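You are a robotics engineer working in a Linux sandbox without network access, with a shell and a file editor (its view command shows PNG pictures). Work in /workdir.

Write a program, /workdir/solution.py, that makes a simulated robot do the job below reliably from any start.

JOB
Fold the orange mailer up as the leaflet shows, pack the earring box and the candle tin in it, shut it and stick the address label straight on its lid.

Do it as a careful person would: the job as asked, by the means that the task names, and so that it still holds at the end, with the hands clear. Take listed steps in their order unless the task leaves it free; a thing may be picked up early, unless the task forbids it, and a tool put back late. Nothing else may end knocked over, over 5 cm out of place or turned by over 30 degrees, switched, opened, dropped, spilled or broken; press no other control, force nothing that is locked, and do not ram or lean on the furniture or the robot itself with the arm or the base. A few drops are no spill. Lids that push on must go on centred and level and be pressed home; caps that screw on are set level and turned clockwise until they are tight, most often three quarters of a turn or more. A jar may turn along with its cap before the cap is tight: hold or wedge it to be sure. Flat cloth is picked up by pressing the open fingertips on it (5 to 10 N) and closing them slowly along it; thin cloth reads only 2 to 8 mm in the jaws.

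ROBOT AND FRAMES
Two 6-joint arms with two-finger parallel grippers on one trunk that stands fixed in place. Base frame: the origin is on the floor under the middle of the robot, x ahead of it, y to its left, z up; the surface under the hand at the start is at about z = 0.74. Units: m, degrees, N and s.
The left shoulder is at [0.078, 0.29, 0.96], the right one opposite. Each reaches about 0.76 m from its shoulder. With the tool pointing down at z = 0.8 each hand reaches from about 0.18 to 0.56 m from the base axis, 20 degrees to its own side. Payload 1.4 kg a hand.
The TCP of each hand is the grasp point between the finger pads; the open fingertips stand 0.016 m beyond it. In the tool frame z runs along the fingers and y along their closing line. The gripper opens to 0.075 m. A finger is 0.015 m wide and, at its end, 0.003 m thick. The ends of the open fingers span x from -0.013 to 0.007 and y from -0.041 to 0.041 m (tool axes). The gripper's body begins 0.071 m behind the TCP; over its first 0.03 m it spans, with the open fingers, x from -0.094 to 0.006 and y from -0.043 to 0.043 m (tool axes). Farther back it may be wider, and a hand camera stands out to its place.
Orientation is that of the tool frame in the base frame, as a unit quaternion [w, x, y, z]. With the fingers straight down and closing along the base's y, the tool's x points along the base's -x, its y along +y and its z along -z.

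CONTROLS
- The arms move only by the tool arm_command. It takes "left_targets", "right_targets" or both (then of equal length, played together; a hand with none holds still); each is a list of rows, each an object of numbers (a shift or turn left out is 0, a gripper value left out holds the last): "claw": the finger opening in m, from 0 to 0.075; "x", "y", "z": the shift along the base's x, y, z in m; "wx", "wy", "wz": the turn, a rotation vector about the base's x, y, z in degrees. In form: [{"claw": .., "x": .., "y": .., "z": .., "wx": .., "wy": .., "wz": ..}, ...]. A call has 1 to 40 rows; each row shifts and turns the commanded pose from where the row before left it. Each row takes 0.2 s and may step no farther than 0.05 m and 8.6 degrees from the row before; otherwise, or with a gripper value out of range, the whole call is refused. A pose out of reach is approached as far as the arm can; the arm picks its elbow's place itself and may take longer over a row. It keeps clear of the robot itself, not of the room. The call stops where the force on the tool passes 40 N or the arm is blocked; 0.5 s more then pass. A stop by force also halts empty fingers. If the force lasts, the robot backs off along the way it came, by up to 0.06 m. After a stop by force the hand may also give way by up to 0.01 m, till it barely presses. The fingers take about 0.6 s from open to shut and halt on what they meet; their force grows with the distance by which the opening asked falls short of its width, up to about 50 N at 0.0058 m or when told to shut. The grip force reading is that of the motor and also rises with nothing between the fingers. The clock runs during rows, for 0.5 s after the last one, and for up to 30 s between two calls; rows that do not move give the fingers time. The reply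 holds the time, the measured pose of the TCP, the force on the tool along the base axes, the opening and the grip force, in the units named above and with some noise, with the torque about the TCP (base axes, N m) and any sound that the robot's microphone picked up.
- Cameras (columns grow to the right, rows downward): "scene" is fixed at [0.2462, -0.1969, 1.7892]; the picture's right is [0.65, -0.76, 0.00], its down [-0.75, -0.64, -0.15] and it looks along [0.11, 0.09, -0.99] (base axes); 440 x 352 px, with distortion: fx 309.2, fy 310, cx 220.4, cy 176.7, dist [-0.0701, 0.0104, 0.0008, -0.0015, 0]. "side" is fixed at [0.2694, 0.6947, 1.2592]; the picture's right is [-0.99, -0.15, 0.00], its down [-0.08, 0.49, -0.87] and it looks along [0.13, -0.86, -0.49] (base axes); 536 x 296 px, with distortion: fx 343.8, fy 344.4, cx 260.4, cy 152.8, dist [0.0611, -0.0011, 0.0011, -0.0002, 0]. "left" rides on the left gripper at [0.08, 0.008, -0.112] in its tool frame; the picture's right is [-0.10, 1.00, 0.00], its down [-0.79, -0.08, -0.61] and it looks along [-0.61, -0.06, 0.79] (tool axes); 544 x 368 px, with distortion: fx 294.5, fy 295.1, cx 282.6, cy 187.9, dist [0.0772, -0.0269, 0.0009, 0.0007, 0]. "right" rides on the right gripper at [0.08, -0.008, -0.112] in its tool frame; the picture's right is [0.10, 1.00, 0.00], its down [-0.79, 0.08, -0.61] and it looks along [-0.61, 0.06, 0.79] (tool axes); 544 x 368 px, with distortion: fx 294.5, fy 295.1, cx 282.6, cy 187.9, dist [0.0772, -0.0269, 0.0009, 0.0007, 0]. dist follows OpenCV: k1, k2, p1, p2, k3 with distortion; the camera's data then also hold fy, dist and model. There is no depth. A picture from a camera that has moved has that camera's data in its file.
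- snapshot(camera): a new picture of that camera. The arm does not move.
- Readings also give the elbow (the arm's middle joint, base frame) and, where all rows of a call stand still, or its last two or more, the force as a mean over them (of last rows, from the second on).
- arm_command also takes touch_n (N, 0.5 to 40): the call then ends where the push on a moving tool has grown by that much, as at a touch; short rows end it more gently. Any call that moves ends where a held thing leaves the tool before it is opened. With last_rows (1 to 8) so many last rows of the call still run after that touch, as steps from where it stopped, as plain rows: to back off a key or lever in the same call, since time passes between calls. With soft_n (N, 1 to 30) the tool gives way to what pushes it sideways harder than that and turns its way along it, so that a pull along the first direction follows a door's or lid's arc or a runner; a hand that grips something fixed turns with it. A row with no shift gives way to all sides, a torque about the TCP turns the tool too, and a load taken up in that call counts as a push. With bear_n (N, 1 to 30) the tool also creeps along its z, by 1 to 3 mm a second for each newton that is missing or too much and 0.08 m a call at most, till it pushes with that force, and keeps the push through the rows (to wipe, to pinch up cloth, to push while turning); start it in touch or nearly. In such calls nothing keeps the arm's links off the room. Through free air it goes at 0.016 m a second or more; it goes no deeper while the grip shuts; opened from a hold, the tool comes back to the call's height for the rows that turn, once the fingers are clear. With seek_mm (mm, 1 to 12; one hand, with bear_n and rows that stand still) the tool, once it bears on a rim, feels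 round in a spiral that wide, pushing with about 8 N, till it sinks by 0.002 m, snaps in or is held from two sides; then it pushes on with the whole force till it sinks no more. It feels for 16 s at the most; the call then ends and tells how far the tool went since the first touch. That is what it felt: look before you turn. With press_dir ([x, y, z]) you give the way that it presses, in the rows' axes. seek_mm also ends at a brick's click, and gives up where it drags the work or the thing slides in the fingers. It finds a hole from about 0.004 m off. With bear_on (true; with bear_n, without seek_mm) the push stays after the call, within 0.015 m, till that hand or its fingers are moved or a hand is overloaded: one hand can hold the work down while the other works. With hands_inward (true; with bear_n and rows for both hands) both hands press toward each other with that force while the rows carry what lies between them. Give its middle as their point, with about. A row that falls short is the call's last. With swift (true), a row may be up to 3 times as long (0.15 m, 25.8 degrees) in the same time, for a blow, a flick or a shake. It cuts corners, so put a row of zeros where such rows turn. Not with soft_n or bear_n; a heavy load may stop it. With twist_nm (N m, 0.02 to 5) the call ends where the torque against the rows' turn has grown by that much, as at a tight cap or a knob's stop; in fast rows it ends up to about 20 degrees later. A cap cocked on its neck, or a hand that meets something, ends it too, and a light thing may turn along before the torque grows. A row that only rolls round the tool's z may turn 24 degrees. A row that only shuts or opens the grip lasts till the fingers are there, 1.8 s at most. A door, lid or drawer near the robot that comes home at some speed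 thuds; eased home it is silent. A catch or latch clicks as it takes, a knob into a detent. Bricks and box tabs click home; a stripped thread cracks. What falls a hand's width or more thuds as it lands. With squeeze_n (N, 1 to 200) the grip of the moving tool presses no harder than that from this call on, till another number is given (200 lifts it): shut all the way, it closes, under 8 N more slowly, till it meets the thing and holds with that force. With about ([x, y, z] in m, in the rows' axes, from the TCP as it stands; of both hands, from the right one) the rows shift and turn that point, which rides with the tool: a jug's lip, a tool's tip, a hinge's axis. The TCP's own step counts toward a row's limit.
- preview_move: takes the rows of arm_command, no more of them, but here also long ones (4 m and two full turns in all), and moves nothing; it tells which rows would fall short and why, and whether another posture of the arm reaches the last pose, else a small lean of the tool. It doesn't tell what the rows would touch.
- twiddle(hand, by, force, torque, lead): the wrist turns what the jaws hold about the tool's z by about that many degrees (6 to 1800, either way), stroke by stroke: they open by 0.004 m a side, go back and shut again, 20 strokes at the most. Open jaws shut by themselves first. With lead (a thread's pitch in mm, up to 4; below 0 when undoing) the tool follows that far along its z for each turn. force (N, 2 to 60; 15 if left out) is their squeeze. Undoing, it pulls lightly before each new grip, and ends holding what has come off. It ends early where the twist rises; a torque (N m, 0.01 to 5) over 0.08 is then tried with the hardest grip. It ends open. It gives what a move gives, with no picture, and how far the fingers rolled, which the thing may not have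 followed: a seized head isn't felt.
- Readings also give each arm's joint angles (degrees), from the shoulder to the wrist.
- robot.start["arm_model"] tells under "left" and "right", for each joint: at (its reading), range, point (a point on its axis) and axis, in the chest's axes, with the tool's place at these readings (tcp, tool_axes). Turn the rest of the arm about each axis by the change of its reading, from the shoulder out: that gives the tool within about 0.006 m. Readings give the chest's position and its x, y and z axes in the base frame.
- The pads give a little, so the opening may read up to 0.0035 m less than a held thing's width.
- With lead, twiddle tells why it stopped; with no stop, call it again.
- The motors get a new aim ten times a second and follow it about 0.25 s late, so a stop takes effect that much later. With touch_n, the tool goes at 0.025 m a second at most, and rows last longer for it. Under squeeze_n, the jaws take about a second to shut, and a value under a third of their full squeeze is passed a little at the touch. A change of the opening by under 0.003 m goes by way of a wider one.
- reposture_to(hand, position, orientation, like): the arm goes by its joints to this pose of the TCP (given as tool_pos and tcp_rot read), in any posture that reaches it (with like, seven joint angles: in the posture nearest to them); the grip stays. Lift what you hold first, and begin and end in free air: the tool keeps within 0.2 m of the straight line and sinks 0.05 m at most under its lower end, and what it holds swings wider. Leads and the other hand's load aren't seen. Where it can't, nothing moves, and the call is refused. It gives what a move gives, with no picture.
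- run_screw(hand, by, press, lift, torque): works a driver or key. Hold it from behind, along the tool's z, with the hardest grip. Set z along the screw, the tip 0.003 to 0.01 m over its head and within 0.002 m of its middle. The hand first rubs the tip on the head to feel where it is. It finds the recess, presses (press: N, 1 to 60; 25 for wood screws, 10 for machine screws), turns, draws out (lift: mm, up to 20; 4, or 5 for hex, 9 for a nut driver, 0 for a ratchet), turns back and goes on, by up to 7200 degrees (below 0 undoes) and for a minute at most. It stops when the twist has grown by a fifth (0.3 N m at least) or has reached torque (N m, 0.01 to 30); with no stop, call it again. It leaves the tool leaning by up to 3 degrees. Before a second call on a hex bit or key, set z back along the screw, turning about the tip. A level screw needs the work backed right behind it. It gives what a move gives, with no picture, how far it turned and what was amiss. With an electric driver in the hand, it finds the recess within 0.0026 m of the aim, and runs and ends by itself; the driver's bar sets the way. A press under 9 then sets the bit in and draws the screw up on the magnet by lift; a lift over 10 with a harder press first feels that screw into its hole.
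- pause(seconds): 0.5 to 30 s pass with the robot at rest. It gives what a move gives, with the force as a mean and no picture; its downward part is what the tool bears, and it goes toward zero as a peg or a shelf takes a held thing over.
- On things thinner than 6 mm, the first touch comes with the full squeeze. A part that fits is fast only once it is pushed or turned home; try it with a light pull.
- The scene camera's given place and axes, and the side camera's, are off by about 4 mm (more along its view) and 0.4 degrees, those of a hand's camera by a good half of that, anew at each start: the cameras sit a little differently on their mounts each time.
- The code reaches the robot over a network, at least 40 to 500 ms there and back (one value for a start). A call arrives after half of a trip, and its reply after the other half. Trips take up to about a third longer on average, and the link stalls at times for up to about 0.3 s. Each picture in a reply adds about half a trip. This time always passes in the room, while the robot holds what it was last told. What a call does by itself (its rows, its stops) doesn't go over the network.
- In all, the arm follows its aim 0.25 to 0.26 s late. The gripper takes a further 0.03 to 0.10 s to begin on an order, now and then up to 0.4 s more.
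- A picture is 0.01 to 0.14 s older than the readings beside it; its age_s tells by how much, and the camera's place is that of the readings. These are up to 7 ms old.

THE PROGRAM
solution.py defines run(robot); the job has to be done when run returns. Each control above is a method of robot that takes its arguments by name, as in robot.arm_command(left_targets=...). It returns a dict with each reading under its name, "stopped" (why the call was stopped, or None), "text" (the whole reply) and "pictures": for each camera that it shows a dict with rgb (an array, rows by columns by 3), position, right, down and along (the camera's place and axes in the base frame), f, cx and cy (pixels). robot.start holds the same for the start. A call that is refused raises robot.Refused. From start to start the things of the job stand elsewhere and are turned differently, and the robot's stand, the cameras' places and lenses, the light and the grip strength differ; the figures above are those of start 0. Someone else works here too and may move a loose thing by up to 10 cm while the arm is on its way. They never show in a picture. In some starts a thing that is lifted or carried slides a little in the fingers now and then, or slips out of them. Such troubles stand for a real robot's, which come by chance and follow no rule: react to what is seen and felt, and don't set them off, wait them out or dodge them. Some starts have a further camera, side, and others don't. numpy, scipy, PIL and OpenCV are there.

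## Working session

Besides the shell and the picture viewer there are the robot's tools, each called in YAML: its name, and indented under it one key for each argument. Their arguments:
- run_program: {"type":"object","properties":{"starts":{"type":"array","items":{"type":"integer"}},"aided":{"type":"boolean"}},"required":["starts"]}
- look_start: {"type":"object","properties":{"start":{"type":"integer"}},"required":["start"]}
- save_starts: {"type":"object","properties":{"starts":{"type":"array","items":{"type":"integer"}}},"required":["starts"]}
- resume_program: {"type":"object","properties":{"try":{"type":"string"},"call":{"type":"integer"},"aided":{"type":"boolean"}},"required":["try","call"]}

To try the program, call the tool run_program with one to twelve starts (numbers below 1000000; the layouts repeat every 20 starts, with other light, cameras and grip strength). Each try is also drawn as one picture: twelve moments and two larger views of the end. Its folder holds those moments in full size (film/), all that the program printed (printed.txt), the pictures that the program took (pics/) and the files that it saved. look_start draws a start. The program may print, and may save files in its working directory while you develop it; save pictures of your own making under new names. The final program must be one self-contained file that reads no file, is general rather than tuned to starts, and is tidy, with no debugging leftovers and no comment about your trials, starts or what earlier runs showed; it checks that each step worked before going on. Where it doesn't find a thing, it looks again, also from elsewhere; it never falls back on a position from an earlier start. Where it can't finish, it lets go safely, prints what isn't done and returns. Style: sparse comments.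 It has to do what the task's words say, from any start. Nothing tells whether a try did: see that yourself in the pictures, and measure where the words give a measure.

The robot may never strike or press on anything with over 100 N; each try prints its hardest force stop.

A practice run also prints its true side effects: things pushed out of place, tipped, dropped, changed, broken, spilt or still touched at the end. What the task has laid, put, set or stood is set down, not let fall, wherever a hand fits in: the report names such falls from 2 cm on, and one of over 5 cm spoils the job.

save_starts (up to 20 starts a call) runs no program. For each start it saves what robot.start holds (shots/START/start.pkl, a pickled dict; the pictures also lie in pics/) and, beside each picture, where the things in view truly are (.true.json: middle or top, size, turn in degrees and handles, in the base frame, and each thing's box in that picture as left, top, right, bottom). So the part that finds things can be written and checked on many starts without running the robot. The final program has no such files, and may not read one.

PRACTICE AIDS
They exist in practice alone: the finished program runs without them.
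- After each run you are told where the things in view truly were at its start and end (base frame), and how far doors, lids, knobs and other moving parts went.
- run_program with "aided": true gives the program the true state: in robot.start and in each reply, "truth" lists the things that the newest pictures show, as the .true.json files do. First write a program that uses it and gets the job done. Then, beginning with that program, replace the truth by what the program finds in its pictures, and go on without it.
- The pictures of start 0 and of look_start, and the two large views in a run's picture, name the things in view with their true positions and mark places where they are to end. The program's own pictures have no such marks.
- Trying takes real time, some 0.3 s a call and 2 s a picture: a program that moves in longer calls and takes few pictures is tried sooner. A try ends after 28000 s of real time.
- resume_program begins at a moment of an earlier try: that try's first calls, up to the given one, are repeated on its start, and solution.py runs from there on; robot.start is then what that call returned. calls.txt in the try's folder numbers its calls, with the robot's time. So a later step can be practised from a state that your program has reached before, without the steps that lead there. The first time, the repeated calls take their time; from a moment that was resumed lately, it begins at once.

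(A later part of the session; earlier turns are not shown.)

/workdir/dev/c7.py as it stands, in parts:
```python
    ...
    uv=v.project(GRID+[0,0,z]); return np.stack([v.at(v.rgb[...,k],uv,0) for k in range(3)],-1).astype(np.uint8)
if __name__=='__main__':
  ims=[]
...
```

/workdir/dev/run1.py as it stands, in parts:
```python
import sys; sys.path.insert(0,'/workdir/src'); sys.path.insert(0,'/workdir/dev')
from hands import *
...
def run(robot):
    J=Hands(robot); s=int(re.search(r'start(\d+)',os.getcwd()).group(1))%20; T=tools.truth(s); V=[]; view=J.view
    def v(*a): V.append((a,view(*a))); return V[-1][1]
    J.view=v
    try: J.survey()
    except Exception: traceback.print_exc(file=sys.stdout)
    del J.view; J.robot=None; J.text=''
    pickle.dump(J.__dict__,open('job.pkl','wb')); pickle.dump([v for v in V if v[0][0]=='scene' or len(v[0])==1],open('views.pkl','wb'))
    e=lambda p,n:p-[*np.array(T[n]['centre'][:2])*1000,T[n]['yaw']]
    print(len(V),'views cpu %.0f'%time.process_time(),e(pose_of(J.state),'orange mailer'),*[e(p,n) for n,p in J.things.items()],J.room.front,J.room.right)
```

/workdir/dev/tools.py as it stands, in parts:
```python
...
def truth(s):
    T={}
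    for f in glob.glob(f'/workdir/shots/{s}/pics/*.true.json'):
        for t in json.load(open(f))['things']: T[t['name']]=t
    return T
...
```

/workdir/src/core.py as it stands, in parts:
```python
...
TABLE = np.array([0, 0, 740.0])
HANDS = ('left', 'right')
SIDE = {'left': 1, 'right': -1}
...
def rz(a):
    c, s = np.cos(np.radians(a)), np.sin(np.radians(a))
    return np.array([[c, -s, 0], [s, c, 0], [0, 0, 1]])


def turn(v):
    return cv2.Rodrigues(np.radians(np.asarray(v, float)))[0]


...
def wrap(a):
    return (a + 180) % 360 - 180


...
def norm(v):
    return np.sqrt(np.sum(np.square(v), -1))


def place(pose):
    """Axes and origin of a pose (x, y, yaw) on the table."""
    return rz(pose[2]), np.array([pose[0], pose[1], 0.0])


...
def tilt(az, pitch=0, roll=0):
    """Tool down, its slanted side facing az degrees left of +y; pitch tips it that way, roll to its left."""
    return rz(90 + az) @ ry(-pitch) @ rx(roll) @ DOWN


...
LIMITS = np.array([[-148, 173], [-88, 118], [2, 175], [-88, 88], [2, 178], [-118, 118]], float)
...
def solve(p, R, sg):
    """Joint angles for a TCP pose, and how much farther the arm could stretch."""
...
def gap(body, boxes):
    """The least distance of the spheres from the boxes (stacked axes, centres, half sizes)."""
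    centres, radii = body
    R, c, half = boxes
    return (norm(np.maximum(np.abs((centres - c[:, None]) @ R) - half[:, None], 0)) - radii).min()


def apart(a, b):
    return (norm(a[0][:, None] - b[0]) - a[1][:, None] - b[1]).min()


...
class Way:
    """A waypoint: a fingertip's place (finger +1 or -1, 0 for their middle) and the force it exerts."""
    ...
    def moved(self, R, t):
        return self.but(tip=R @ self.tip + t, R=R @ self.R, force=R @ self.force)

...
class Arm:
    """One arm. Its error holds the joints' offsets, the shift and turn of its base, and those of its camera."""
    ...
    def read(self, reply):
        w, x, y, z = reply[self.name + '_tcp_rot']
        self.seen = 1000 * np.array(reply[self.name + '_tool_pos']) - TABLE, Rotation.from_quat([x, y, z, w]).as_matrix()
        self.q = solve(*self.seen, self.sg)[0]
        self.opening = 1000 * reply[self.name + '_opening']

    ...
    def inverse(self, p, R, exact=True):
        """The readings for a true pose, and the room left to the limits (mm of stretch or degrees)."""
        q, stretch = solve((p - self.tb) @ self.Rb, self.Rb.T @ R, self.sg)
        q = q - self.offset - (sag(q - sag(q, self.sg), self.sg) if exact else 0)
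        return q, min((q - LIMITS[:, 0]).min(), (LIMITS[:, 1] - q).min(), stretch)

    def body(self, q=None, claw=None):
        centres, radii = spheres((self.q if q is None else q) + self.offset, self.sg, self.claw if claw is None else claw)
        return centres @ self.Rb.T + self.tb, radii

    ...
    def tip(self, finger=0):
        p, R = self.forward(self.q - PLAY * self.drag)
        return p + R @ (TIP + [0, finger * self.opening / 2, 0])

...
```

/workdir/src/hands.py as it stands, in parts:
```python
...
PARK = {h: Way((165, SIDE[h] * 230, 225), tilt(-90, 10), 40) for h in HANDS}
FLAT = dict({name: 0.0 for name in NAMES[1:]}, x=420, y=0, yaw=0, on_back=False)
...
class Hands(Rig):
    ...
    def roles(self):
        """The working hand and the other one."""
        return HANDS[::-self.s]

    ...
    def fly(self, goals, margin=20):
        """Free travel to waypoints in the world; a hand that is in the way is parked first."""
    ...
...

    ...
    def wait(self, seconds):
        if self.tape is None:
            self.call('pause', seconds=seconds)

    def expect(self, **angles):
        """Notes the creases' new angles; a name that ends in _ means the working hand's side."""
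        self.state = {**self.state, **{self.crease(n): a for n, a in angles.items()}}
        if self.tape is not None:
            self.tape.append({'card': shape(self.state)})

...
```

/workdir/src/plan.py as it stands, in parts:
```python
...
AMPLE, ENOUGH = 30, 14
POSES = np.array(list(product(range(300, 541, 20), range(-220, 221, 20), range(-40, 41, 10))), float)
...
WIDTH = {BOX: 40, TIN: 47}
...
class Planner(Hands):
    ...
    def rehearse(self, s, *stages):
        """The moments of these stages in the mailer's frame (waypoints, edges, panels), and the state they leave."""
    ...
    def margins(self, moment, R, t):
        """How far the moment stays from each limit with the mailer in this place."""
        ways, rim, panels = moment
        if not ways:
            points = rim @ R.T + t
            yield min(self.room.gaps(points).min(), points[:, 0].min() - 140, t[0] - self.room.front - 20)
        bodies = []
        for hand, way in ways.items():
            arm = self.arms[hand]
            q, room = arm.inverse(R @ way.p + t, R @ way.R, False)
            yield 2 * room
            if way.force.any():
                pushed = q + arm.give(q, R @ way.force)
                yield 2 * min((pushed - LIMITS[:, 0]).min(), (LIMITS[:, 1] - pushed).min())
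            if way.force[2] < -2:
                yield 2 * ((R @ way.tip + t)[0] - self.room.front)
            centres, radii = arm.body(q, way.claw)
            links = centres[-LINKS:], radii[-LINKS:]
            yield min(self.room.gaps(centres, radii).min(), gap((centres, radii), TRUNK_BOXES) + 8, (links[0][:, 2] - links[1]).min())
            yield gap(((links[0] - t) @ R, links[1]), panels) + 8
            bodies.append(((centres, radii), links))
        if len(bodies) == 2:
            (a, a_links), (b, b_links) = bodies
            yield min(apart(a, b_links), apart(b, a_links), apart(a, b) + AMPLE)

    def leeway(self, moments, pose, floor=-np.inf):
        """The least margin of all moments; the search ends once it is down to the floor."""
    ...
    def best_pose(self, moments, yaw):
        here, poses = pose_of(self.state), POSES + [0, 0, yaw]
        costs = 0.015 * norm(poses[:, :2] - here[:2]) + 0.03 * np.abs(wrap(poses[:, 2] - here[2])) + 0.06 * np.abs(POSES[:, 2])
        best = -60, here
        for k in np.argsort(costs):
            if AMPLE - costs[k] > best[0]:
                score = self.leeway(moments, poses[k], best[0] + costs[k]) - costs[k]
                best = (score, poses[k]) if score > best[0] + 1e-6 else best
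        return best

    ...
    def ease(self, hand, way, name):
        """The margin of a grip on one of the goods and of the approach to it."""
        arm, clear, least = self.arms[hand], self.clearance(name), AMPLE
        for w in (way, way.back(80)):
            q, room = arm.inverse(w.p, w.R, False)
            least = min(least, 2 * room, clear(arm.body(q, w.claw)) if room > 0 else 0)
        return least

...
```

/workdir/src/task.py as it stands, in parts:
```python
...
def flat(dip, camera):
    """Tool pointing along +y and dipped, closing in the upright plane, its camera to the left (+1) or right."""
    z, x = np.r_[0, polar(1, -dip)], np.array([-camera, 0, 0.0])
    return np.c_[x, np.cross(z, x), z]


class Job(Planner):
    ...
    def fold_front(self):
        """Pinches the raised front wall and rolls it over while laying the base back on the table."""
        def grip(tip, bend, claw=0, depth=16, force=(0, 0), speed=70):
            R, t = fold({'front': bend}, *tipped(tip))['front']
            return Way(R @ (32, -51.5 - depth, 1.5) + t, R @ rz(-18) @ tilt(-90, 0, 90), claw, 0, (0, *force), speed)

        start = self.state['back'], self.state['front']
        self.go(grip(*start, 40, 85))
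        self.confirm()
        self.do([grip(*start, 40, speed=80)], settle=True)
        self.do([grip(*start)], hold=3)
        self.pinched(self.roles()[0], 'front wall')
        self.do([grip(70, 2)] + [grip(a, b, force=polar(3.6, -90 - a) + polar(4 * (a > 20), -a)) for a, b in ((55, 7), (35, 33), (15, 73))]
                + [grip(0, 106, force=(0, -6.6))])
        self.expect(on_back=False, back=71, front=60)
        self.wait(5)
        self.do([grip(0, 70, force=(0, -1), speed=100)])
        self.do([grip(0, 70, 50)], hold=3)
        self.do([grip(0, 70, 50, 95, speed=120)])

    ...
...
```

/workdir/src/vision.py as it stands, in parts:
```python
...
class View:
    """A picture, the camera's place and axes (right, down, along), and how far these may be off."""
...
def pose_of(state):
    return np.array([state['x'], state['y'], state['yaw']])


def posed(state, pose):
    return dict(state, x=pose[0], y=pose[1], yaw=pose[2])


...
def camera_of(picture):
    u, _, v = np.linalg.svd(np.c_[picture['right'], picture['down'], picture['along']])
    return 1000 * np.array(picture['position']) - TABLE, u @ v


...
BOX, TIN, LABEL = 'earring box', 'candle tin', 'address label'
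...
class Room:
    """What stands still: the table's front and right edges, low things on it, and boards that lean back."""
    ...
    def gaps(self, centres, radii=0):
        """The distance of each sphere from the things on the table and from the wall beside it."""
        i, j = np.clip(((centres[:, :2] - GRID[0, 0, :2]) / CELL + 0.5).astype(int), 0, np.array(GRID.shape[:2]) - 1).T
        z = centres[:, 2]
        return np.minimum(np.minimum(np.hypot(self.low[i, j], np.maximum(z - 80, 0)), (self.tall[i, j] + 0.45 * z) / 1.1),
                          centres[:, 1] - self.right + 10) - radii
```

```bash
        self.look(self.roles()[0], loose=('outer_', 'top_', 'inner_'))
        if self.angle('outer_') < 15:
            raise Trouble('the side flap has not come up')
        self.do([push(25, 0, 0, 2, 0, 30, speed=150), push(50, 10, 1, 2, 15, 22, speed=100), push(70, 20, 2.5, 20)])
        self.do([push(80, 22, 3, 40), push(90, 26, 3.5, 56), push(90, 65, 4, 56), push(90, 95, 4, 56), push(90, 115, 3, 56),
                 astride(43, 32, 10, 50, (0, 0, -3)).but(finger=1, force=(0, 0, -3))])
        self.do([astride(62, 28, 6, 38, (-1, 0, -3)), astride(68, 28, 4, 26, (-1, 0, -2))], hold=1)
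        self.do([astride(72, 34, 1, 16, (0, 0, -1), 30), astride(78, 40, 1, 12, speed=30)], hold=1)
        self.do([astride(79, 40, 1, 0)], hold=5, squeeze_n=12)
        self.do([astride(79, z, 1, 0, (0, 0, -11), 30) for z in (30, 22, 14)], hold=2)
        self.do([astride(79, 20, 1, 0, speed=30)])
        self.do([astride(79, 20, 1, 30)], hold=2, squeeze_n=200)
        self.do([astride(80, 92, 1, 30, speed=120).by(y=-30)])
        self.expect(outer_=90, top_=86, inner_=92, back=87)
        self.leave_front(hold)

    def seat_side(self):
        """Presses a rolled wall's top, which drives its tab home."""
        top = Way((79, 0, 60), tilt(-45), 4)
        self.go(top.by(z=40))
        self.confirm()
        self.do([top.by(z=8, speed=80)], settle=True)
        self.do([top.but(speed=25), top.but(force=(0, 0, -22), speed=40)], hold=2)
        self.do([top.by(z=2, speed=80), top.by(6, -10, 40)])
        self.expect(top_=90, inner_=90)

    # ------------------------------------------------ goods

    def lowering(self, x):
        """The left or right hand's way down into the mailer."""
        return Way((x, 5, 7), tilt(0, 25), 56)

    def reach_in(self):
        for x in (-30, 30):
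            self.do([self.lowering(x).by(y=-20, z=90), self.lowering(x)])

    def inside(self, pose):
        R, t = place(pose_of(self.state))
        local = (place(pose)[1] - t) @ R
        return local[0] if within(local, 130, 80) else None

    def pack(self, name):
        for _ in range(5):
            try:
                if self.grips_on(name, (25,))[0][0] < 4:
                    self.set_aside(name, np.zeros((0, 3)))
                _, hand, grip = self.grips_on(name, (25,))[0]
                self.arrange([self.reach_in], [(-SIDE[hand], FACING)])
                _, hand, grip = next(option for option in self.grips_on(name, (25,)) if option[1] == hand)
                down = self.lowering(-np.copysign(30, sum(self.packed.values()) - 1)).moved(*place(pose_of(self.state)))
                over = down.but(claw=0).by(*rz(self.state['yaw']) @ (0, -14, 80))
                self.pick(name, hand, grip)
                self.fly({hand: over}, 12)
                self.play_ways({hand: [down.by(z=60, claw=0, speed=100)]})
                self.put(name, hand, down)
                self.inspect()
                self.seek(name, [self.view(hand)])
            except Trouble as trouble:
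                self.recover(trouble)
                self.inspect()
                self.seek(name)
            x = self.inside(self.things[name])
            if x is not None:
                self.packed[name] = x
                del self.things[name]
                return
        raise Trouble(f'the {name} could not be packed')

    # ------------------------------------------------ lid

    def fold_flap(self):
        """One hand holds the lid upright through its flat wing, the other cranks the tuck flap over."""
        def crank(e, push=0):
            R = lean(*[np.interp(e, (-20, 45, 90, 125, 155), v)
                       for v in ((-70, -70, -70, -60, -60), (60, 55, 45, 45, 45), (5, 0, -5, -25, -38))])
            return Way((25, *(polar(43, 90 + e) + polar(5, e) + (53, 162))), R, 2, 0, (0, *polar(push, 180 + e)), 70)

        (hand, holder), hold = self.roles(), Way((-42, 53, 120), tilt(90, -50), 0, speed=60)
        lid = hold.but(tip=(-42, 51.5 + 122 / np.tan(np.radians(self.state['back'] + self.state['lid'] / 2)), 120), claw=40)
        self.go(other=lid.back(105))
        self.confirm()
        self.do(other=[lid.back(30, speed=120), lid], settle=True)
        self.grips[holder] = pose_of(self.state)
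        self.do(other=[lid.but(claw=0)], hold=3)
        self.pinched(holder, 'lid')
        self.do(other=[hold])
        self.expect(back=89, lid=0)
        self.look(hand)
        self.go(crank(-20).but(tip=(110, 85, 240)))
        self.do([crank(-16)], settle=True)
        push = 8.5
        for e in (0, 12, 30, 48, 66, 84, 102, 120, 136):
            way = crank(e, push)
            self.do([way], [hold.but(force=way.force * [0, -1, 0], speed=70)])
            if e and self.tape is None:
                # the crease's resistance is read from how far the fingertip lags
                arm, unit = self.arms[hand], self.placed(hand, crank(e, 1))
                missing = (unit.tip - arm.tip()) @ unit.force / arm.softness(arm.aim, unit.force)
                push = np.clip(push + 0.7 * (missing + 0.2 * (push + missing)), 6, 12)
        self.wait(15)
        self.do([crank(125), crank(100), crank(70), crank(70).but(tip=(120, 0, 200), speed=150)], [hold])
        self.expect(flap=79)
        self.do(other=[hold.but(claw=30)], hold=2)
        self.do(other=[hold.back(105, claw=30, speed=120)])
        self.grips = {}

    def fold_wing(self):
        """Pushes a lid wing round with the finger's flank on its outer edge."""
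        def crank(e, push=0):
            way, radius = np.clip(e + 18, 0, 62), np.interp(e, (44, 80), (28, 40))
            off = 7.5 + (49 - radius) * np.tan(np.radians(np.clip(way - e, 0, 18))) - np.interp(e, (62, 120), (0, 4))
            x, y = polar(radius, -e) + polar(off, 90 - e)
            y += hinge - push / 5 * np.interp(e, (0, 45, 90, 135), (10, 8, 0, -6))
            return Way((72 + x, y, np.interp(e, (44, 80), (105, 108))), lean(-way, *polar(55, -way)), 2, 0,
                       (*polar(push, -90 - e), 0), 80)

        hold = self.hold_front(36)
        hinge = 51.5 + 115 / np.tan(np.radians(self.state['back'] + self.state['lid'] / 2))
        self.go(crank(-22).but(tip=(140, hinge + 35, 125)))
        self.do([crank(-22)], settle=True)
        self.do([crank(e, np.interp(e, (60, 110), (4.8, 3.8))) for e in (0, 20, 35, 50, 65, 80, 95, 110, 125, 140, 150, 160)])
        self.wait(10)
        self.do([crank(130), crank(100), crank(70), crank(70).but(tip=(135, -25, 130), speed=150)])
        self.expect(wing_=102)
        self.leave_front(hold)

    def shut_lid(self):
        """Swings the lid down with its corner in the V of the open fingers, which keeps the flap bent in."""
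        def vee(angle, reach, claw, force=(0, 0), roll=0, speed=60):
            y, z = hinge + polar(100 - reach, 90 + angle) + polar(1.5, angle)
            return Way((15, y, z), rx(roll) @ tilt(90, 30), claw, -1, (0, *force), speed)

        hinge, start = (51.5, 1.5) + polar(57.8, self.state['back']), self.state['back'] + self.state['lid'] - 90
        corner = vee(start, 10, 26)
        self.go(corner.by(15, 8, 35))
        self.confirm()
        self.do([corner.by(y=5, z=14, speed=80)], settle=True)
        self.do([corner.by(y=2, force=(0, 0, -2), speed=40), vee(start, 16, 26, (0, -5))])
        swing = ((0, 20, (-3, -9), 0), (12, 26, (-2, -9), 0), (25, 26, (-1, -7), 0), (40, 26, (0, -5), 10),
                 (52, 26, (0, -4), 22), (60, 26, (0, -3.7), 30), (68, 26, (0, -3.5), 36))
        self.do([vee(a, reach, 26, force, roll) for a, reach, force, roll in swing if a >= min(start, 68)])
        self.expect(lid=180 - self.state['back'], flap=90, **{'wing+': 90, 'wing-': 90})
        self.do([vee(70, 26, 50, (0, -4), 25)], hold=1)
        self.do([vee(80, 26, 56, (0, -5), 5), vee(88, 26, 56, (0, -6), -10), vee(91, 26, 56, (0, -10), -15)])
        self.wait(10)
        self.do([vee(88, 26, 56, roll=-15), vee(88, 26, 56, roll=-15).but(tip=(15, -25, 120))])

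    # ------------------------------------------------ label

    def label_grips(self):
        """The tool's axes that can take the label off the printer, the flattest first."""
        arm, options = self.arms['right'], []
        for dip, camera in product((48, 56, 64), (-1, 1)):
            ways = [Way(tip, flat(dip, camera), 22).moved(*place(self.things[LABEL])) for tip in ((0, -24, 76), (0, -70, 110))]
            joints, rooms = zip(*[arm.inverse(w.p, w.R, False) for w in ways])
            bodies = [arm.body(q, 22) for q in joints]
            margin = min(2 * min(rooms), *[min(gap(b, TRUNK_BOXES) + 8, self.room.gaps(b[0][22:], b[1][22:]).min()) for b in bodies])
            options.append((min(margin, 12) - 0.5 * (dip - 48) - camera, dip, camera))
        return [option[1:] for option in sorted(options, reverse=True)]

    def take_label(self, dip, camera):
        R, t = place(self.things[LABEL])
        self.watch((200, 270), right=(t + (0, 0, LABEL_HEIGHT), (0.15, 0, -1)))
        self.seek(LABEL, [self.view('right')])
        grip = Way((0, -24, 76), flat(dip, camera), 22, speed=40)
        there = lambda *ways: {'right': [way.moved(*place(self.things[LABEL])) for way in ways]}
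        self.fly({'right': there(grip.by(y=-42, z=34))['right'][0]})
        self.play_ways(there(grip.by(y=-26, speed=80)), settle=True)
        self.play_ways(there(grip), settle=True)
        self.play_ways(there(grip.but(claw=0)), hold=4)
        self.play_ways(there(*[grip.by(0, y, z, claw=0, speed=speed) for y, z, speed in ((-19, 5, 30), (-44, 25, 30), (-46, 60, 60))]))
        self.arms['right'].load = dict(ahead=50, radius=40, width=0)

    def lay_label(self, dip, camera):
        """Touches the label's far end to the lid and lays the rest down from there."""
        def arc(angle, radius=63, claw=0, speed=30):
            return Way((LABEL_X, *(polar(radius, 180 - angle) + (40, 60))), flat(dip, camera), claw, speed=speed)

        thumb = Way((LABEL_X - 5, 27, 60), tilt(-100, 38), 2)
        self.go(arc(dip).by(z=30), thumb.by(-85, 0, 55))
        self.look()
        self.do([arc(dip).by(z=10, speed=60)], settle=True)
        self.do([arc(dip - 2, speed=20)] + [arc(a, 62 + (a < 20)) for a in np.linspace(dip - 12, 6, 4)])
        self.do(other=[thumb.by(z=15, speed=80), thumb.but(speed=30), thumb.but(force=(0, 0, -6), speed=40)], hold=2)
        self.arms['right'].load = None
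        self.do([arc(6, claw=12)], hold=3)
        self.do([arc(6, claw=12, speed=speed).by(*shift) for shift, speed in (((0, -20, -1), 20), ((0, -47, 6), 40), ((40, -57, 55), 100))])
        dabs = [thumb.but(tip=(LABEL_X + x, y, 60)) for x, y in ((0, 0), (0, -28), (-18, -28), (18, -28), (18, 28), (-18, 28))]
        self.do(other=[thumb.by(z=10, speed=80)] + [way for dab in dabs for way in (
            dab.by(z=8, speed=100), dab.but(force=(0, 0, -6), speed=50), dab.by(z=8, speed=80))] + [thumb.by(-45, -15, 50)])

    def stick_label(self):
        grip = self.label_grips()[0]
        self.arrange([partial(self.lay_label, *grip)], [(1, FACING)])
        self.take_label(*grip)
        self.lay_label(*grip)
        self.inspect()

    # ------------------------------------------------ order of work

    def attempt(self, stage, plans, done, then=(), tries=3):
        """Carries out a stage until the pictures show that it has worked."""
        for _ in range(tries):
            before = self.state
            try:
                self.arrange([stage, *then], plans)
                before = self.state
                stage()
            except Trouble as trouble:
                self.recover(trouble)
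                reached, self.state = self.state, before
                self.state = reached if isinstance(trouble, Moved) else posed(self.rehearse(self.s, stage)[1], pose_of(reached))
            self.inspect(before)
            if done():
                return
        raise Trouble('the mailer has not taken the fold')

    def raise_back(self):
        self.attempt(self.lift_base, SIDEWAYS, lambda: self.state['back'] > 35, (self.crease_back, self.fold_front), 6)

    def set_back(self):
        self.attempt(self.crease_back, SIDEWAYS, lambda: self.state['back'] > 75)

    def raise_front(self):
        self.attempt(self.fold_front, SIDEWAYS, lambda: self.state['front'] > 42 and not self.state['on_back'])

    def turn_ears(self, s):
        self.attempt(self.fold_ears, [(s, FACING)], lambda: min(self.angle('back_ear_'), self.angle('front_ear_')) > 62)

    def raise_side(self, s):
        self.attempt(self.roll_side, [(s, FACING)], lambda: self.angle('outer_') > 75 and self.angle('top_') + self.angle('inner_') > 150)

    def lock_side(self, s):
        self.attempt(self.seat_side, [(s, FACING)], lambda: self.angle('outer_') > 80 and self.angle('top_') + self.angle('inner_') > 165)

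    def bend_flap(self):
        self.attempt(self.fold_flap, [(1, FACING), (-1, FACING)], lambda: self.state['flap'] > 62)

    def bend_wing(self, s):
        self.attempt(self.fold_wing, [(s, FACING)], lambda: self.angle('wing_') > 85)

    def close(self):
        def then():
            side, self.s = self.s, 1
            self.lay_label(*self.label_grips()[0])
            self.s = side

        self.attempt(self.shut_lid, [(-1, FACING), (1, FACING)], lambda: self.state['back'] + self.state['lid'] > 165, [then])

    def chores(self):
        sides = (('right', 1), ('left', -1))
        return [('finding the things', self.survey), ('raising the back wall', self.raise_back),
                ('creasing the back wall', self.set_back), ('the front wall', self.raise_front),
                *[(f'the {name} ears', partial(self.turn_ears, s)) for name, s in sides],
                *[chore for name, s in sides for chore in ((f'the {name} side wall', partial(self.raise_side, s)),
                                                           (f'locking the {name} side wall', partial(self.lock_side, s)))],
                *[(f'packing the {name}', partial(self.pack, name)) for name in GOODS],
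                ('the tuck flap', self.bend_flap), *[(f'the {name} lid wing', partial(self.bend_wing, s)) for name, s in sides],
                ('shutting the lid', self.close), ('the address label', self.stick_label)]


def run(robot):
    job = Job(robot)
    chores = job.chores()
    try:
        while chores:
            chores[0][1]()
            del chores[0]
        print('Done.')
    except Trouble as trouble:
        job.recover(trouble)
        print('Not done:', ', '.join(name for name, _ in chores))
E
python - <<'E'
import re
p='/workdir/src/core.py'; s=open(p).read()
s=s.replace("from itertools import islice","from functools import partial\nfrom itertools import islice, product")
s=s.replace('''def gap(body, boxes):''','''TRUNK_BOXES = stack(TRUNK)


def gap(body, boxes):''')
s=s.replace('''        reply = getattr(self.robot, control)(**arguments)
''','''        try:
            reply = getattr(self.robot, control)(**arguments)
        except self.robot.Refused as refusal:
            for arm in self.arms.values():
                arm.lost |= arm.name + '_targets' in arguments
            raise Trouble(f'a call was refused: {refusal}') from None
''')
open(p,'w').write(s)
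p='/workdir/src/hands.py'; s=open(p).read()
s=s.replace("self.grips = {}\n\n    # ---","self.grips, self.packed = {}, {}\n\n    # ---")
s=s.replace('''    def clearance(self):
        boxes = TRUNK + panel_boxes(shape(self.state))
        boxes += [(EYE, np.array([*self.things[n][:2], 9]), np.array([32, 32, 9])) for n in GOODS if n in self.things]
''','''    def clearance(self, taking=None):
        """A measure of a body's distance from all that stands about, except from goods being taken and their table."""
        boxes = TRUNK + panel_boxes(shape(self.state))
        boxes += [(rz(pose[2]), np.array([*pose[:2], 9]), np.array([28, 24, 9])) for n, pose in self.things.items()
                  if n in GOODS and n != taking]
''')
s=s.replace("(np.minimum(around, z) - radii).min())","(np.minimum(around, z + 30 * bool(taking)) - radii).min())")
s=s.replace('''    def wait(self, seconds):''','''    def pinched(self, hand, what):
        if self.tape is None and self.arms[hand].opening < 1:
            raise Trouble(f'the {what} is not between the fingers')

    def recover(self, trouble):
        """Lets go and backs the hands out along their fingers, after setting down what they carry."""
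        print(trouble)
        self.tape, self.grips, clear = None, {}, self.clearance()
        for hand, arm in self.arms.items():
            try:
                if arm.lost:
                    self.anchor(arm)
                here = Way(arm.tip(), arm.forward(arm.q)[1], arm.claw, speed=80)
                if arm.load and arm.load['width'] and not arm.dropped():
                    self.move({hand: [here.but(tip=(*here.tip[:2], 4), speed=25)]}, touch_n=8)
                    here = here.but(tip=arm.tip())
                elif clear(arm.body()) > 15 and not arm.push.any():
                    arm.load = None
                    continue
                arm.load, here = None, here.but(claw=min(arm.opening + 24, 75) if arm.claw < 1 else arm.claw)
                self.move({hand: [here]}, hold=2, squeeze_n=200)
                self.move({hand: [here.back(60).by(z=10)]})
            except Trouble as further:
                print(further)

    def wait(self, seconds):''')
s=s.replace('''    def look(self, *hands, before=None):''','''    def look(self, *hands, before=None, loose=()):''')
s=s.replace('''        loose = [n for n in NAMES[1:] if abs(self.state[n] - before[n]) > 10]
        best = self.judge(views, self.state, loose)
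        changes = [{n: before[n] + share * (self.state[n] - before[n])} for n in loose for share in (0, 0.5)]
        for change in [before] * bool(loose) + changes:
''','''        changed = [n for n in NAMES[1:] if abs(self.state[n] - before[n]) > 14]
        loose = changed + [self.crease(n) for n in loose]
        best = self.judge(views, self.state, loose)
        groups = [changed] * (len(changed) > 1) + [[n] for n in changed]
        changes = [{n: before[n] + share * (self.state[n] - before[n]) for n in group} for group in groups for share in (0, 0.5)]
        for change in [before] * bool(changed) + changes:
''')
s=s.replace("[:1 + bool(loose)]","[:1 + bool(changed)]")
s=s.replace('''        found = [f for f in (find(view, name, allowed) for view in views) if f]
''','''        found = [f for f in (find(view, name, allowed) for view in views) if f]
''')
open(p,'w').write(s)
E
cat > dev/build.py <<'E'
import re,sys
out=[]
for n in ('core','card','vision','hands','plan','task'):
    s=open(f'/workdir/src/{n}.py').read()
    s=re.sub(r'^from (core|card|vision|hands|plan) import \*\n+','',s,flags=re.M)
    out.append(s.rstrip('\n')+'\n')
s='\n\n'.join(out)
if len(sys.argv)>1: s+='\n\n'+open(sys.argv[1]).read()
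open('/workdir/solution.py','w').write(s); print(s.count('\n'),'lines')
E
python dev/build.py; python -c "
import pickle,sys; sys.path.insert(0,'src'); import hands
J=pickle.load(open('runs/055_start0/job.pkl','rb')); print(J.keys())"
```

```text
1973 lines
dict_keys(['robot', 'arms', 'text', 'state', 'things', 's', 'room', 'scene', 'tape', 'grips'])
```

```bash
cd /workdir; cat > dev/mock.py <<'E'
import sys,pickle,time,traceback; sys.path.insert(0,'/workdir/src'); sys.path.insert(0,'/workdir/dev')
from task import *
import plan,tools,hands
np.set_printoptions(suppress=True,precision=0,linewidth=200)
class M:
    class Refused(Exception): pass
    def __init__(s,d): s.start=d; s.P={h:[*Arm(h,d).seen,75] for h in HANDS}; s.t=0; s.n=0; s.w=2.2
    def reply(s):
        r={'stopped':None,'text':''}; s.n+=1
        for h,(p,R,c) in s.P.items():
            x,y,z,w=Rotation.from_matrix(R).as_quat(); r.update({h+'_tool_pos':(p+TABLE)/1000,h+'_tcp_rot':[w,x,y,z],h+'_opening':max(c,s.w)/1000})
        return r
    def arm_command(s,**k):
        for h in HANDS:
            for r in k.get(h+'_targets',()):
                p,R,c=s.P[h]; s.P[h]=[p+1000*np.array([r['x'],r['y'],r['z']]),turn([r['wx'],r['wy'],r['wz']])@R,r['claw']*1000]
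                q,room=solve(*s.P[h][:2],SIDE[h])
                if min(room,(q-LIMITS[:,0]).min(),(LIMITS[:,1]-q).min())<0: s.bad=getattr(s,'bad',0)+1
        s.t+=.2*max(len(k.get(h+'_targets',())) for h in HANDS)+.8
        return s.reply()
    def pause(s,seconds): s.t+=seconds; return s.reply()
class J(Job):
    def survey(s):
        n=s.n; T=tools.truth(n); P=lambda k:np.array([*np.array(T[k]['centre'][:2])*1000,T[k]['yaw']])
        s.state=posed(FLAT,P('orange mailer')); s.things={k:P(k) for k in (BOX,TIN,LABEL)}
        pic=s.robot.start['pictures']['scene']
        s.room=Room([View(pic,*camera_of(pic),[a.body() for a in s.arms.values()],(1,1))],[],s.state,s.things)
        s.room.front=FRONT.get(n,s.room.front); s.fly(PARK)
        s.out('room',s.room.front,s.room.right,pose_of(s.state))
    def out(s,*a):
        if V: print('   ',*a)
    def look(s,*h,**k): s.pics+=(1+len(h))*(s.tape is None)
    def confirm(s,*h): s.pics+=s.tape is None
    def view(s,*a): s.pics+=1
    def settle(s,*a,**k): pass
    def seek(s,name,views=()):
        if name not in s.things: s.things[name]=np.r_[s.last[:2],0]
    def pick(s,name,hand,way):
        plan.find=lambda *a:(s.things[name],2); pw=s.play_ways
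        def f(p,**k):
            if k.get('squeeze_n')==20: s.robot.w=WIDTH[name]
            pw(p,**k)
        s.play_ways=f; s.out('pick',name,s.things[name],hand,round(s.ease(hand,way,name))); Job.pick(s,name,hand,way); del s.play_ways; s.moves+='p'
    def put(s,name,hand,way): s.out('put',way.tip); Job.put(s,name,hand,way); s.robot.w=2.2; s.last=way.tip
    def shove(s,path):
        Job.shove(s,path); s.out('shove',path[0],'->',pose_of(s.state),'of',path[-1]); s.moves+='s'
    def why(s,moments,pose):
        R,t=place(pose); r=min((m,k,j) for k,mo in enumerate(moments) for j,m in enumerate(s.margins(mo,R,t)))
        return '%.0f #%d.%d/%d %s'%(*r,len(moments),{h[0]:w.tip.round().astype(int).tolist() for h,w in moments[r[1]][0].items()} if r[0]<ENOUGH else '')
    def arrange(s,stages,plans):
        try: Job.arrange(s,stages,plans)
        finally:
            m=s.rehearse(s.s,*stages)[0]; l=s.leeway(list(m),pose_of(s.state)); s.moves+='%.0f '%l
            s.out('at',pose_of(s.state),'s',s.s,s.why(m,pose_of(s.state)))
    def recover(s,t): raise RuntimeError(t)
FRONT={}
V='-v' in sys.argv
if __name__=='__main__':
  for n in [int(a) for a in sys.argv[1:] if a.isdigit()]:
    m=M(pickle.load(open(f'/workdir/shots/{n}/start.pkl','rb'))); j=J(m); j.n=n; j.pics=0; j.moves=''; t0=time.process_time()
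    try:
        for name,f in j.chores():
            if V: print(name)
            f()
    except RuntimeError as e: print('FAIL',name,e)
    print(n,'front %d'%j.room.front,j.moves,'| t %.0f calls %d pics %d cpu %.0f bad %d'%(m.t,m.n,j.pics,time.process_time()-t0,getattr(m,'bad',0)),flush=True)
E
export OMP_NUM_THREADS=1 OPENBLAS_NUM_THREADS=1; time python dev/mock.py 17 -v
```

```text
Traceback (most recent call last):
  File "/workdir/dev/mock.py", line 2, in <module>
    from task import *
  File "/workdir/src/task.py", line 1, in <module>
    from plan import *
  File "/workdir/src/plan.py", line 8, in <module>
    PINS = [(x, y, 3) for x, y in [(0, 235), (0, 150), (0, 60)] + _both([(60, -85), (170, 0), (85, 0), (60, 80), (85, 165)])]
                                                                  ^^^^^
NameError: name '_both' is not defined

real	0m0.735s
user	0m0.631s
sys	0m0.057s
```

```bash
cd /workdir; sed -i 's/_both(/symmetric(/g' src/card.py src/plan.py; export OMP_NUM_THREADS=1 OPENBLAS_NUM_THREADS=1; time python dev/mock.py 17 -v
```

```text
finding the things
    room 258.0 -486.0 [376. -10. -97.]
raising the back wall
    pick earring box [ 351.  301. -130.] left 30
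    put [384. 402.   4.]
    pick candle tin [ 451.  268. -139.] left 30
    put [546. 384.   4.]
    shove [376. -10. -97.] -> [ 400.  160. -180.] of [ 400.  160. -180.]
    at [ 400.  160. -180.] s -1 13 #71.4/76 {'l': [-32, -47, 17]}
creasing the back wall
    at [ 400.  160. -180.] s -1 39 #18.0/22 
the front wall
    at [ 400.  160. -180.] s -1 13 #8.4/13 {'l': [-32, -47, 17]}
the right ears
    pick earring box [384. 402.  17.] left 13
    put [348. 438.   4.]
    shove [ 400.  160. -180.] -> [418. 160. -98.] of [420. 160. -90.]
    shove [418. 160. -98.] -> [420. 160. -90.] of [420. 160. -90.]
    at [420. 160. -90.] s 1 28 #17.9/43 
the left ears
    pick earring box [348. 438.  26.] left 18
    put [312. 528.   4.]
    pick candle tin [546. 384.  10.] left 30
    put [564. 402.   4.]
    at [420. 160. -90.] s -1 22 #7.5/43 
the right side wall
    shove [420. 160. -90.] -> [400. 140. -90.] of [400. 140. -90.]
    at [400. 140. -90.] s 1 16 #52.2/56 
locking the right side wall
    shove [400. 140. -90.] -> [400. -60. -50.] of [400. -60. -50.]
    at [400. -60. -50.] s 1 31 #3.2/8 
the left side wall
    shove [400. -60. -50.] -> [540.   0. -90.] of [540.   0. -90.]
    at [540.   0. -90.] s -1 22 #32.9/46 
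locking the left side wall
    shove [540.   0. -90.] -> [ 480.  180. -110.] of [ 480.  180. -110.]
    at [ 480.  180. -110.] s -1 30 #3.2/8 
packing the earring box
    shove [ 480.  180. -110.] -> [480. 160. -50.] of [480. 160. -50.]
    at [480. 160. -50.] s -1 30 #4.2/5 
    pick earring box [312. 528.  42.] left 13
    put [503. 140.   7.]
packing the candle tin
    at [480. 160. -50.] s -1 30 #4.2/5 
    pick candle tin [564. 402.  11.] left 21
    put [465. 186.   7.]
the tuck flap
    shove [480. 160. -50.] -> [420.  40. -90.] of [420.  40. -90.]
    at [420.  40. -90.] s 1 31 #9.1/25 
the right lid wing
    at [420.  40. -90.] s 1 26 #27.2/30 
the left lid wing
    at [420.  40. -90.] s -1 30 #4.2/30 
shutting the lid
    shove [420.  40. -90.] -> [420.  40. -60.] of [420.  40. -60.]
    at [420.  40. -60.] s -1 38 #32.0/54 
the address label
    at [420.  40. -60.] s 1 38 #13.0/35 
17 front 258 pps13 30 13 pss28 pp22 s16 s30 s22 s30 s30 p30 ps30 26 30 s30 30  | t 866 calls 380 pics 130 cpu 19 bad 0
real	0m19.945s
user	0m18.829s
sys	0m0.256s
```

```bash
cd /workdir; cat > dev/m2.py <<'E'
from mock import *
n=17
m=M(pickle.load(open(f'/workdir/shots/{n}/start.pkl','rb'))); j=J(m); j.n=n; j.pics=0; j.moves=''; j.survey()
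def show(name,s,st,pose):
    mo,out=j.rehearse(s,st); R,t=place(pose)
    r=sorted((round(v),k,i) for k,x in enumerate(mo) for i,v in enumerate(j.margins(x,R,t)))
    seen=set(); o=[]
    for v,k,i in r:
        if v<22 and i not in seen:
            seen.add(i); o.append('%d #%d.%d %s'%(v,k,i,[(h[0],w.tip.round().astype(int).tolist(),j.arms[h].inverse(R@w.p+t,R@w.R)[0].round().astype(int).tolist(),round(j.arms[h].inverse(R@w.p+t,R@w.R)[1])) for h,w in mo[k][0].items()]))
    print(name,s,*o[:3],sep='\n    '); j.state=out
P0=(385,-17,-24); P=(388,10,-90)
for name,s,st,p in [('lift',1,j.lift_base,P0),('crease',1,j.crease_back,P0),('front',1,j.fold_front,P0),('ears',1,j.fold_ears,P),('ears',-1,j.fold_ears,P),('side',1,j.roll_side,P),('seat',1,j.seat_side,P),('side',-1,j.roll_side,P),('seat',-1,j.seat_side,P),('in',-1,j.reach_in,P),('flap',1,j.fold_flap,P),('wing',1,j.fold_wing,P),('wing',-1,j.fold_wing,P),('shut',-1,j.shut_lid,P),('label',1,partial(j.lay_label,48,-1),(389,7,-79))]: show(name,s,st,p)
E
cd dev; export OMP_NUM_THREADS=1; python m2.py
```

```text
lift
    1
crease
    1
    15 #20.3 [('r', [20, -53, 180], [18, 9, 117, 24, 61, 50], 58), ('l', [0, 260, 63], [3, 67, 42, 81, 67, -23], 7)]
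front
    1
    2 #8.4 [('r', [32, -47, 17], [39, 51, 80, 55, 113, 62], 33)]
ears
    1
    -17 #22.6 [('l', [-44, -52, 19], [37, 29, 119, 16, 71, -50], 56), ('r', [155, -75, 37], [8, 18, 151, -9, 63, 73], 24)]
    7 #25.7 [('l', [-44, -52, 19], [37, 29, 119, 16, 71, -50], 56), ('r', [116, -52, 14], [15, 28, 144, -14, 65, 81], 31)]
    10 #39.4 [('l', [-44, -52, 19], [37, 29, 119, 16, 71, -50], 56), ('r', [160, -15, 70], [5, 22, 128, 17, 61, 68], 47)]
ears
    -1
side
    1
    -17 #9.4 [('l', [-44, -52, 46], [37, 25, 117, 22, 71, -50], 58), ('r', [216, -30, 5], [3, 36, 117, 26, 66, 4], 58)]
    -11 #10.5 [('l', [-44, -52, 46], [37, 25, 117, 22, 71, -50], 58), ('r', [204, -30, 4], [5, 36, 117, 25, 66, 6], 58)]
    -1 #12.7 [('l', [-44, -52, 19], [37, 29, 119, 16, 71, -50], 56), ('r', [199, -30, 19], [6, 34, 116, 27, 66, 7], 59)]
seat
    1
    12 #3.2 [('r', [79, 0, 60], [29, 39, 91, 50, 90, 74], 38)]
    12 #4.4 [('r', [79, 0, 60], [29, 39, 91, 50, 90, 74], 38)]
side
    -1
    -2 #32.9 [('r', [44, -52, 19], [40, 31, 116, 17, 71, -47], 59), ('l', [-72, -5, 34], [39, 26, 123, 6, 107, 35], 52)]
    3 #37.10 [('r', [44, -52, 19], [40, 31, 116, 17, 71, -47], 59), ('l', [-79, -5, 14], [38, 28, 125, 1, 107, 34], 50)]
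    3 #38.8 [('r', [44, -52, 19], [40, 31, 116, 17, 71, -47], 59), ('l', [-79, -5, 20], [38, 27, 125, 2, 107, 34], 50)]
seat
    -1
    13 #3.2 [('l', [-79, 0, 60], [27, 37, 94, 49, 90, 72], 39)]
    13 #4.4 [('l', [-79, 0, 60], [27, 37, 94, 49, 90, 72], 39)]
in
    -1
    15 #4.2 [('l', [-30, 5, 7], [41, 38, 108, 15, 106, 39], 67)]
flap
    1
    16 #9.1 [('l', [-42, 53, 120], [12, 36, 106, 23, 41, 108], 10), ('r', [25, 58, 205], [15, 35, 93, 34, 33, 95], 23)]
    19 #5.0 [('l', [-42, 53, 120], [12, 36, 106, 23, 41, 108], 10)]
wing
    1
    18 #3.2 [('l', [-44, -53, 19], [32, 27, 128, 4, 60, -52], 47)]
    18 #6.4 [('l', [-44, -52, 19], [32, 27, 127, 4, 60, -52], 48)]
wing
    -1
    18 #27.1 [('r', [44, -57, 19], [36, 28, 126, 3, 61, -48], 49), ('l', [-135, -25, 130], [14, -6, 164, -33, 78, 82], 11)]
    19 #3.2 [('r', [44, -53, 19], [35, 28, 125, 3, 61, -49], 50)]
    19 #6.4 [('r', [44, -52, 19], [35, 29, 125, 3, 61, -49], 50)]
shut
    -1
label
    1
```

```bash
cd /workdir; python - <<'E'
p='/workdir/src/plan.py'; s=open(p).read()
s=s.replace('''            yield min(self.room.gaps(centres, radii).min(), gap((centres, radii), TRUNK_BOXES) + 8, (links[0][:, 2] - links[1]).min())
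            yield gap(((links[0] - t) @ R, links[1]), panels) + 8
''','''            yield min(self.room.gaps(centres, radii).min(), gap((centres, radii), TRUNK_BOXES), (links[0][:, 2] - links[1]).min()) + 6
            yield gap(((links[0] - t) @ R, links[1]), panels) + 16
''')
s=s.replace("yield min(apart(a, b_links), apart(b, a_links), apart(a, b) + AMPLE)","yield min(apart(a, b_links), apart(b, a_links), apart(a, b) + 16) + 16")
s=s.replace('''        costs = 0.015 * norm(poses[:, :2] - here[:2]) + 0.03 * np.abs(wrap(poses[:, 2] - here[2])) + 0.06 * np.abs(POSES[:, 2])
''','''        costs = (0.015 * norm(poses[:, :2] - here[:2]) + 0.03 * np.abs(wrap(poses[:, 2] - here[2]))
                 + 0.05 * norm(POSES[:, :2] - (400, 20)) + 0.12 * np.abs(POSES[:, 2]))
''')
open(p,'w').write(s)
p='/workdir/src/task.py'; s=open(p).read()
s=s.replace('''        self.pinched(self.roles()[0], 'front wall')
''','''        self.pinched(self.roles()[0], 'front wall')
        self.expect(on_back=False, back=71, front=60)
''').replace('''        self.expect(on_back=False, back=71, front=60)
        self.wait(5)''','''        self.wait(5)''')
s=s.replace("Way((79, 0, 60), tilt(-45), 4)","Way((79, 0, 60), tilt(-30, 10), 4)")
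open(p,'w').write(s)
E
export OMP_NUM_THREADS=1; (python dev/mock.py 0 1 2 3 4 5 6 7 8 9 > /tmp/a.txt 2>&1 &); python dev/mock.py 10 11 12 13 14 15 16 17 18 19 > /tmp/b.txt 2>&1; sleep 20; cat /tmp/a.txt /tmp/b.txt
```

```text
Traceback (most recent call last):
  File "/workdir/dev/mock.py", line 64, in <module>
    f()
    ~^^
  File "/workdir/src/task.py", line 348, in stick_label
    self.take_label(*grip)
    ~~~~~~~~~~~~~~~^^^^^^^
  File "/workdir/src/task.py", line 320, in take_label
    self.fly({'right': there(grip.by(y=-42, z=34))['right'][0]})
    ~~~~~~~~^^^^^^^^^^^^^^^^^^^^^^^^^^^^^^^^^^^^^^^^^^^^^^^^^^^^
  File "/workdir/src/hands.py", line 55, in fly
    self.travel(goals, self.clearance(), margin)
    ~~~~~~~~~~~^^^^^^^^^^^^^^^^^^^^^^^^^^^^^^^^^
  File "/workdir/src/core.py", line 421, in travel
    raise Trouble(f'the {a.name} hand cannot reach {goals[a.name].tip.round()}')
core.Trouble: the right hand cannot reach [ 395. -473.  110.]
Traceback (most recent call last):
  File "/workdir/dev/mock.py", line 64, in <module>
    f()
    ~^^
  File "/workdir/src/task.py", line 348, in stick_label
    self.take_label(*grip)
    ~~~~~~~~~~~~~~~^^^^^^^
  File "/workdir/src/task.py", line 320, in take_label
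    self.fly({'right': there(grip.by(y=-42, z=34))['right'][0]})
    ~~~~~~~~^^^^^^^^^^^^^^^^^^^^^^^^^^^^^^^^^^^^^^^^^^^^^^^^^^^^
  File "/workdir/src/hands.py", line 55, in fly
    self.travel(goals, self.clearance(), margin)
    ~~~~~~~~~~~^^^^^^^^^^^^^^^^^^^^^^^^^^^^^^^^^
  File "/workdir/src/core.py", line 421, in travel
    raise Trouble(f'the {a.name} hand cannot reach {goals[a.name].tip.round()}')
core.Trouble: the right hand cannot reach [ 504. -388.  110.]
```

```bash
cd /workdir; cat > dev/m3.py <<'E'
from mock import *
for n in range(20):
    m=M(pickle.load(open(f'/workdir/shots/{n}/start.pkl','rb'))); j=J(m); j.n=n; j.pics=0; j.moves=''; j.survey(); arm=j.arms['right']; o=[]
    for head in (0,-25,25):
      for cam in (-1,1):
        r=[]
        for dip in (25,35,48,60):
            ways=[Way(tip,rz(head)@flat(dip,cam),22).moved(*place(j.things[LABEL])) for tip in ((0,-24,76),(0,-66,110))]
            Q,rooms=zip(*[arm.inverse(w.p,w.R,False) for w in ways]); B=[arm.body(q,22) for q in Q]
            a=[2*min(rooms),min(gap(b,TRUNK_BOXES)+6 for b in B),min(j.room.gaps(b[0][22:],b[1][22:]).min()+6 for b in B)]
            r.append('%d%s'%(min(30,min(a)),'jtr'[np.argmin(a)]*int(min(a)<10)))
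        o.append('%d/%d: '%(head,cam)+' '.join(r))
    print(n,j.things[LABEL],j.room.right,' | '.join(o))
E
cd dev; python m3.py
```

```text
0 [ 456. -447.  -67.] -567.0 0/-1: -53j -58j -58j -54j | 0/1: -83r -77r -64r -49r | -25/-1: -1r -1r -2r -3r | -25/1: 2r -3r -8r -9r | 25/-1: -99j -114j -118j -121j | 25/1: -130r -119r -97r -70r
1 [ 574. -257.  -78.] -96.0 0/-1: -298r -296r -292r -287r | 0/1: -278r -276r -273r -269r | -25/-1: -244r -246r -251r -256r | -25/1: -236r -239r -243r -247r | 25/-1: -332r -324r -312r -298r | 25/1: -343r -334r -316r -296r
2 [ 556. -298.  -92.] -441.0 0/-1: 29 30 30 30 | 0/1: 27 30 30 30 | -25/-1: 30 30 30 30 | -25/1: 19 13 7j 6j | 25/-1: 1r 6r 14 17 | 25/1: 6r 11 22 30
3 [ 501. -370.  -57.] -525.0 0/-1: -39j -47j -50j -47j | 0/1: -68r -59r -42r -22r | -25/-1: 2r 4r 6r 10 | -25/1: 7r 5r 7r 11 | 25/-1: -114j -122j -120j -114j | 25/1: -108r -93r -67r -36r
4 [ 563. -369.  -68.] -528.0 0/-1: -6r -1r -7j -9j | 0/1: -13r -10r -1r 11 | -25/-1: 30 30 30 30 | -25/1: 30 30 30 30 | 25/-1: -75j -78j -77j -73j | 25/1: -75r -62r -38r -12r
5 [ 332. -368. -114.] -528.0 0/-1: -37j -9j 10 30 | 0/1: -317j -28j -3j 19 | -25/-1: -5t 2t 23 30 | -25/1: -110j -80j -52j -33j | 25/-1: -314j -29j -4j 19 | 25/1: -32t -14t 11 30
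6 [ 534. -235.  -52.] -426.0 0/-1: -7r -3j -10j -11j | 0/1: -22r -13r 5r 27 | -25/-1: 24 27 30 30 | -25/1: 30 30 30 30 | 25/-1: -85j -85j -82j -76j | 25/1: -62r -45r -16r 14
7 [ 435. -358.  -76.] -573.0 0/-1: -4j 7j 4j 5j | 0/1: -1r 14 30 30 | -25/-1: -6j 6j 30 30 | -25/1: -3j 9j 30 30 | 25/-1: -87j -82j -74j -64j | 25/1: -9r 3r 25 30
8 [ 500. -362. -108.] -528.0 0/-1: 30 30 30 30 | 0/1: 17 29 30 30 | -25/-1: 30 30 30 30 | -25/1: -2j -12j -17j -17j | 25/-1: 17 29 30 30 | 25/1: 30 30 30 30
9 [ 633. -391. -123.] -576.0 0/-1: 30 30 30 30 | 0/1: 25 17 10 7j | -25/-1: 30 30 30 16 | -25/1: -34j -45j -51j -52j | 25/-1: 30 30 30 30 | 25/1: 30 30 30 30
10 [ 562. -357.  -62.] -480.0 0/-1: -56r -50r -40r -29r | 0/1: -72r -66r -53r -37r | -25/-1: -14r -13r -12r -11r | -25/1: 3r 0r 0r 0r | 25/-1: -101j -98j -93j -87j | 25/1: -125r -110r -85r -56r
11 [ 455. -201.  -94.] 243.0 0/-1: -533r -534r -539r -537r | 0/1: -533r -557r -566r -562r | -25/-1: -470r -487r -502r -509r | -25/1: -513r -537r -551r -552r | 25/-1: -581r -577r -569r -561r | 25/1: -579r -574r -566r -561r
12 [ 485. -417.  -69.] -171.0 0/-1: -408r -404r -396r -388r | 0/1: -431r -427r -417r -403r | -25/-1: -360r -361r -362r -364r | -25/1: -347r -353r -359r -362r | 25/-1: -432r -423r -408r -391r | 25/1: -490r -477r -454r -427r
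13 [ 590. -266. -105.] -432.0 0/-1: 26 30 30 30 | 0/1: 25 27 22 20 | -25/-1: 30 30 30 30 | -25/1: -21j -32j -38j -39j | 25/-1: 16 27 30 30 | 25/1: 28 30 30 30
14 [ 583. -211.  -74.] -435.0 0/-1: 30 30 30 30 | 0/1: 30 30 30 30 | -25/-1: 30 30 30 30 | -25/1: 30 30 28 26 | 25/-1: 14 4j -2j -4j | 25/1: 30 30 30 30
15 [ 414. -314.  -91.] -417.0 0/-1: -22j -5j 5r 4r | 0/1: -17j -2j 22 23 | -25/-1: -1r 14 30 30 | -25/1: -21j -6j 14 15 | 25/-1: -39r -35r -26r -16r | 25/1: -54r -49r -35r -18r
16 [ 298. -234. -129.] -471.0 0/-1: -19t -18t 5t 28 | 0/1: -55j -87j -121j -113j | -25/-1: -19t -16t 8t 27 | -25/1: -29t -26j -54j -79j | 25/-1: -32t -17t 12 29 | 25/1: -98j -113j -78j -54j
17 [ 388. -325.  -88.] -486.0 0/-1: -195j -16j 9j 30 | 0/1: -20j -4j 18 30 | -25/-1: -5j 7j 27 30 | -25/1: -171j -17j 8j 30 | 25/-1: -19j -22j -18j -11j | 25/1: -20r -11r 5r 25
18 [ 524. -390.  -97.] -525.0 0/-1: 30 30 30 30 | 0/1: 30 30 30 30 | -25/-1: 30 30 30 30 | -25/1: 30 28 23 22 | 25/-1: 3r 7r 1j 0j | 25/1: 2r 3r 11 21
19 [ 467. -214.  -97.] -429.0 0/-1: -1r 14 30 30 | 0/1: 7j 20 18 18 | -25/-1: -1r 14 30 30 | -25/1: -47j -52j -52j -47j | 25/-1: 8j 21 30 30 | 25/1: 12 24 30 30
```

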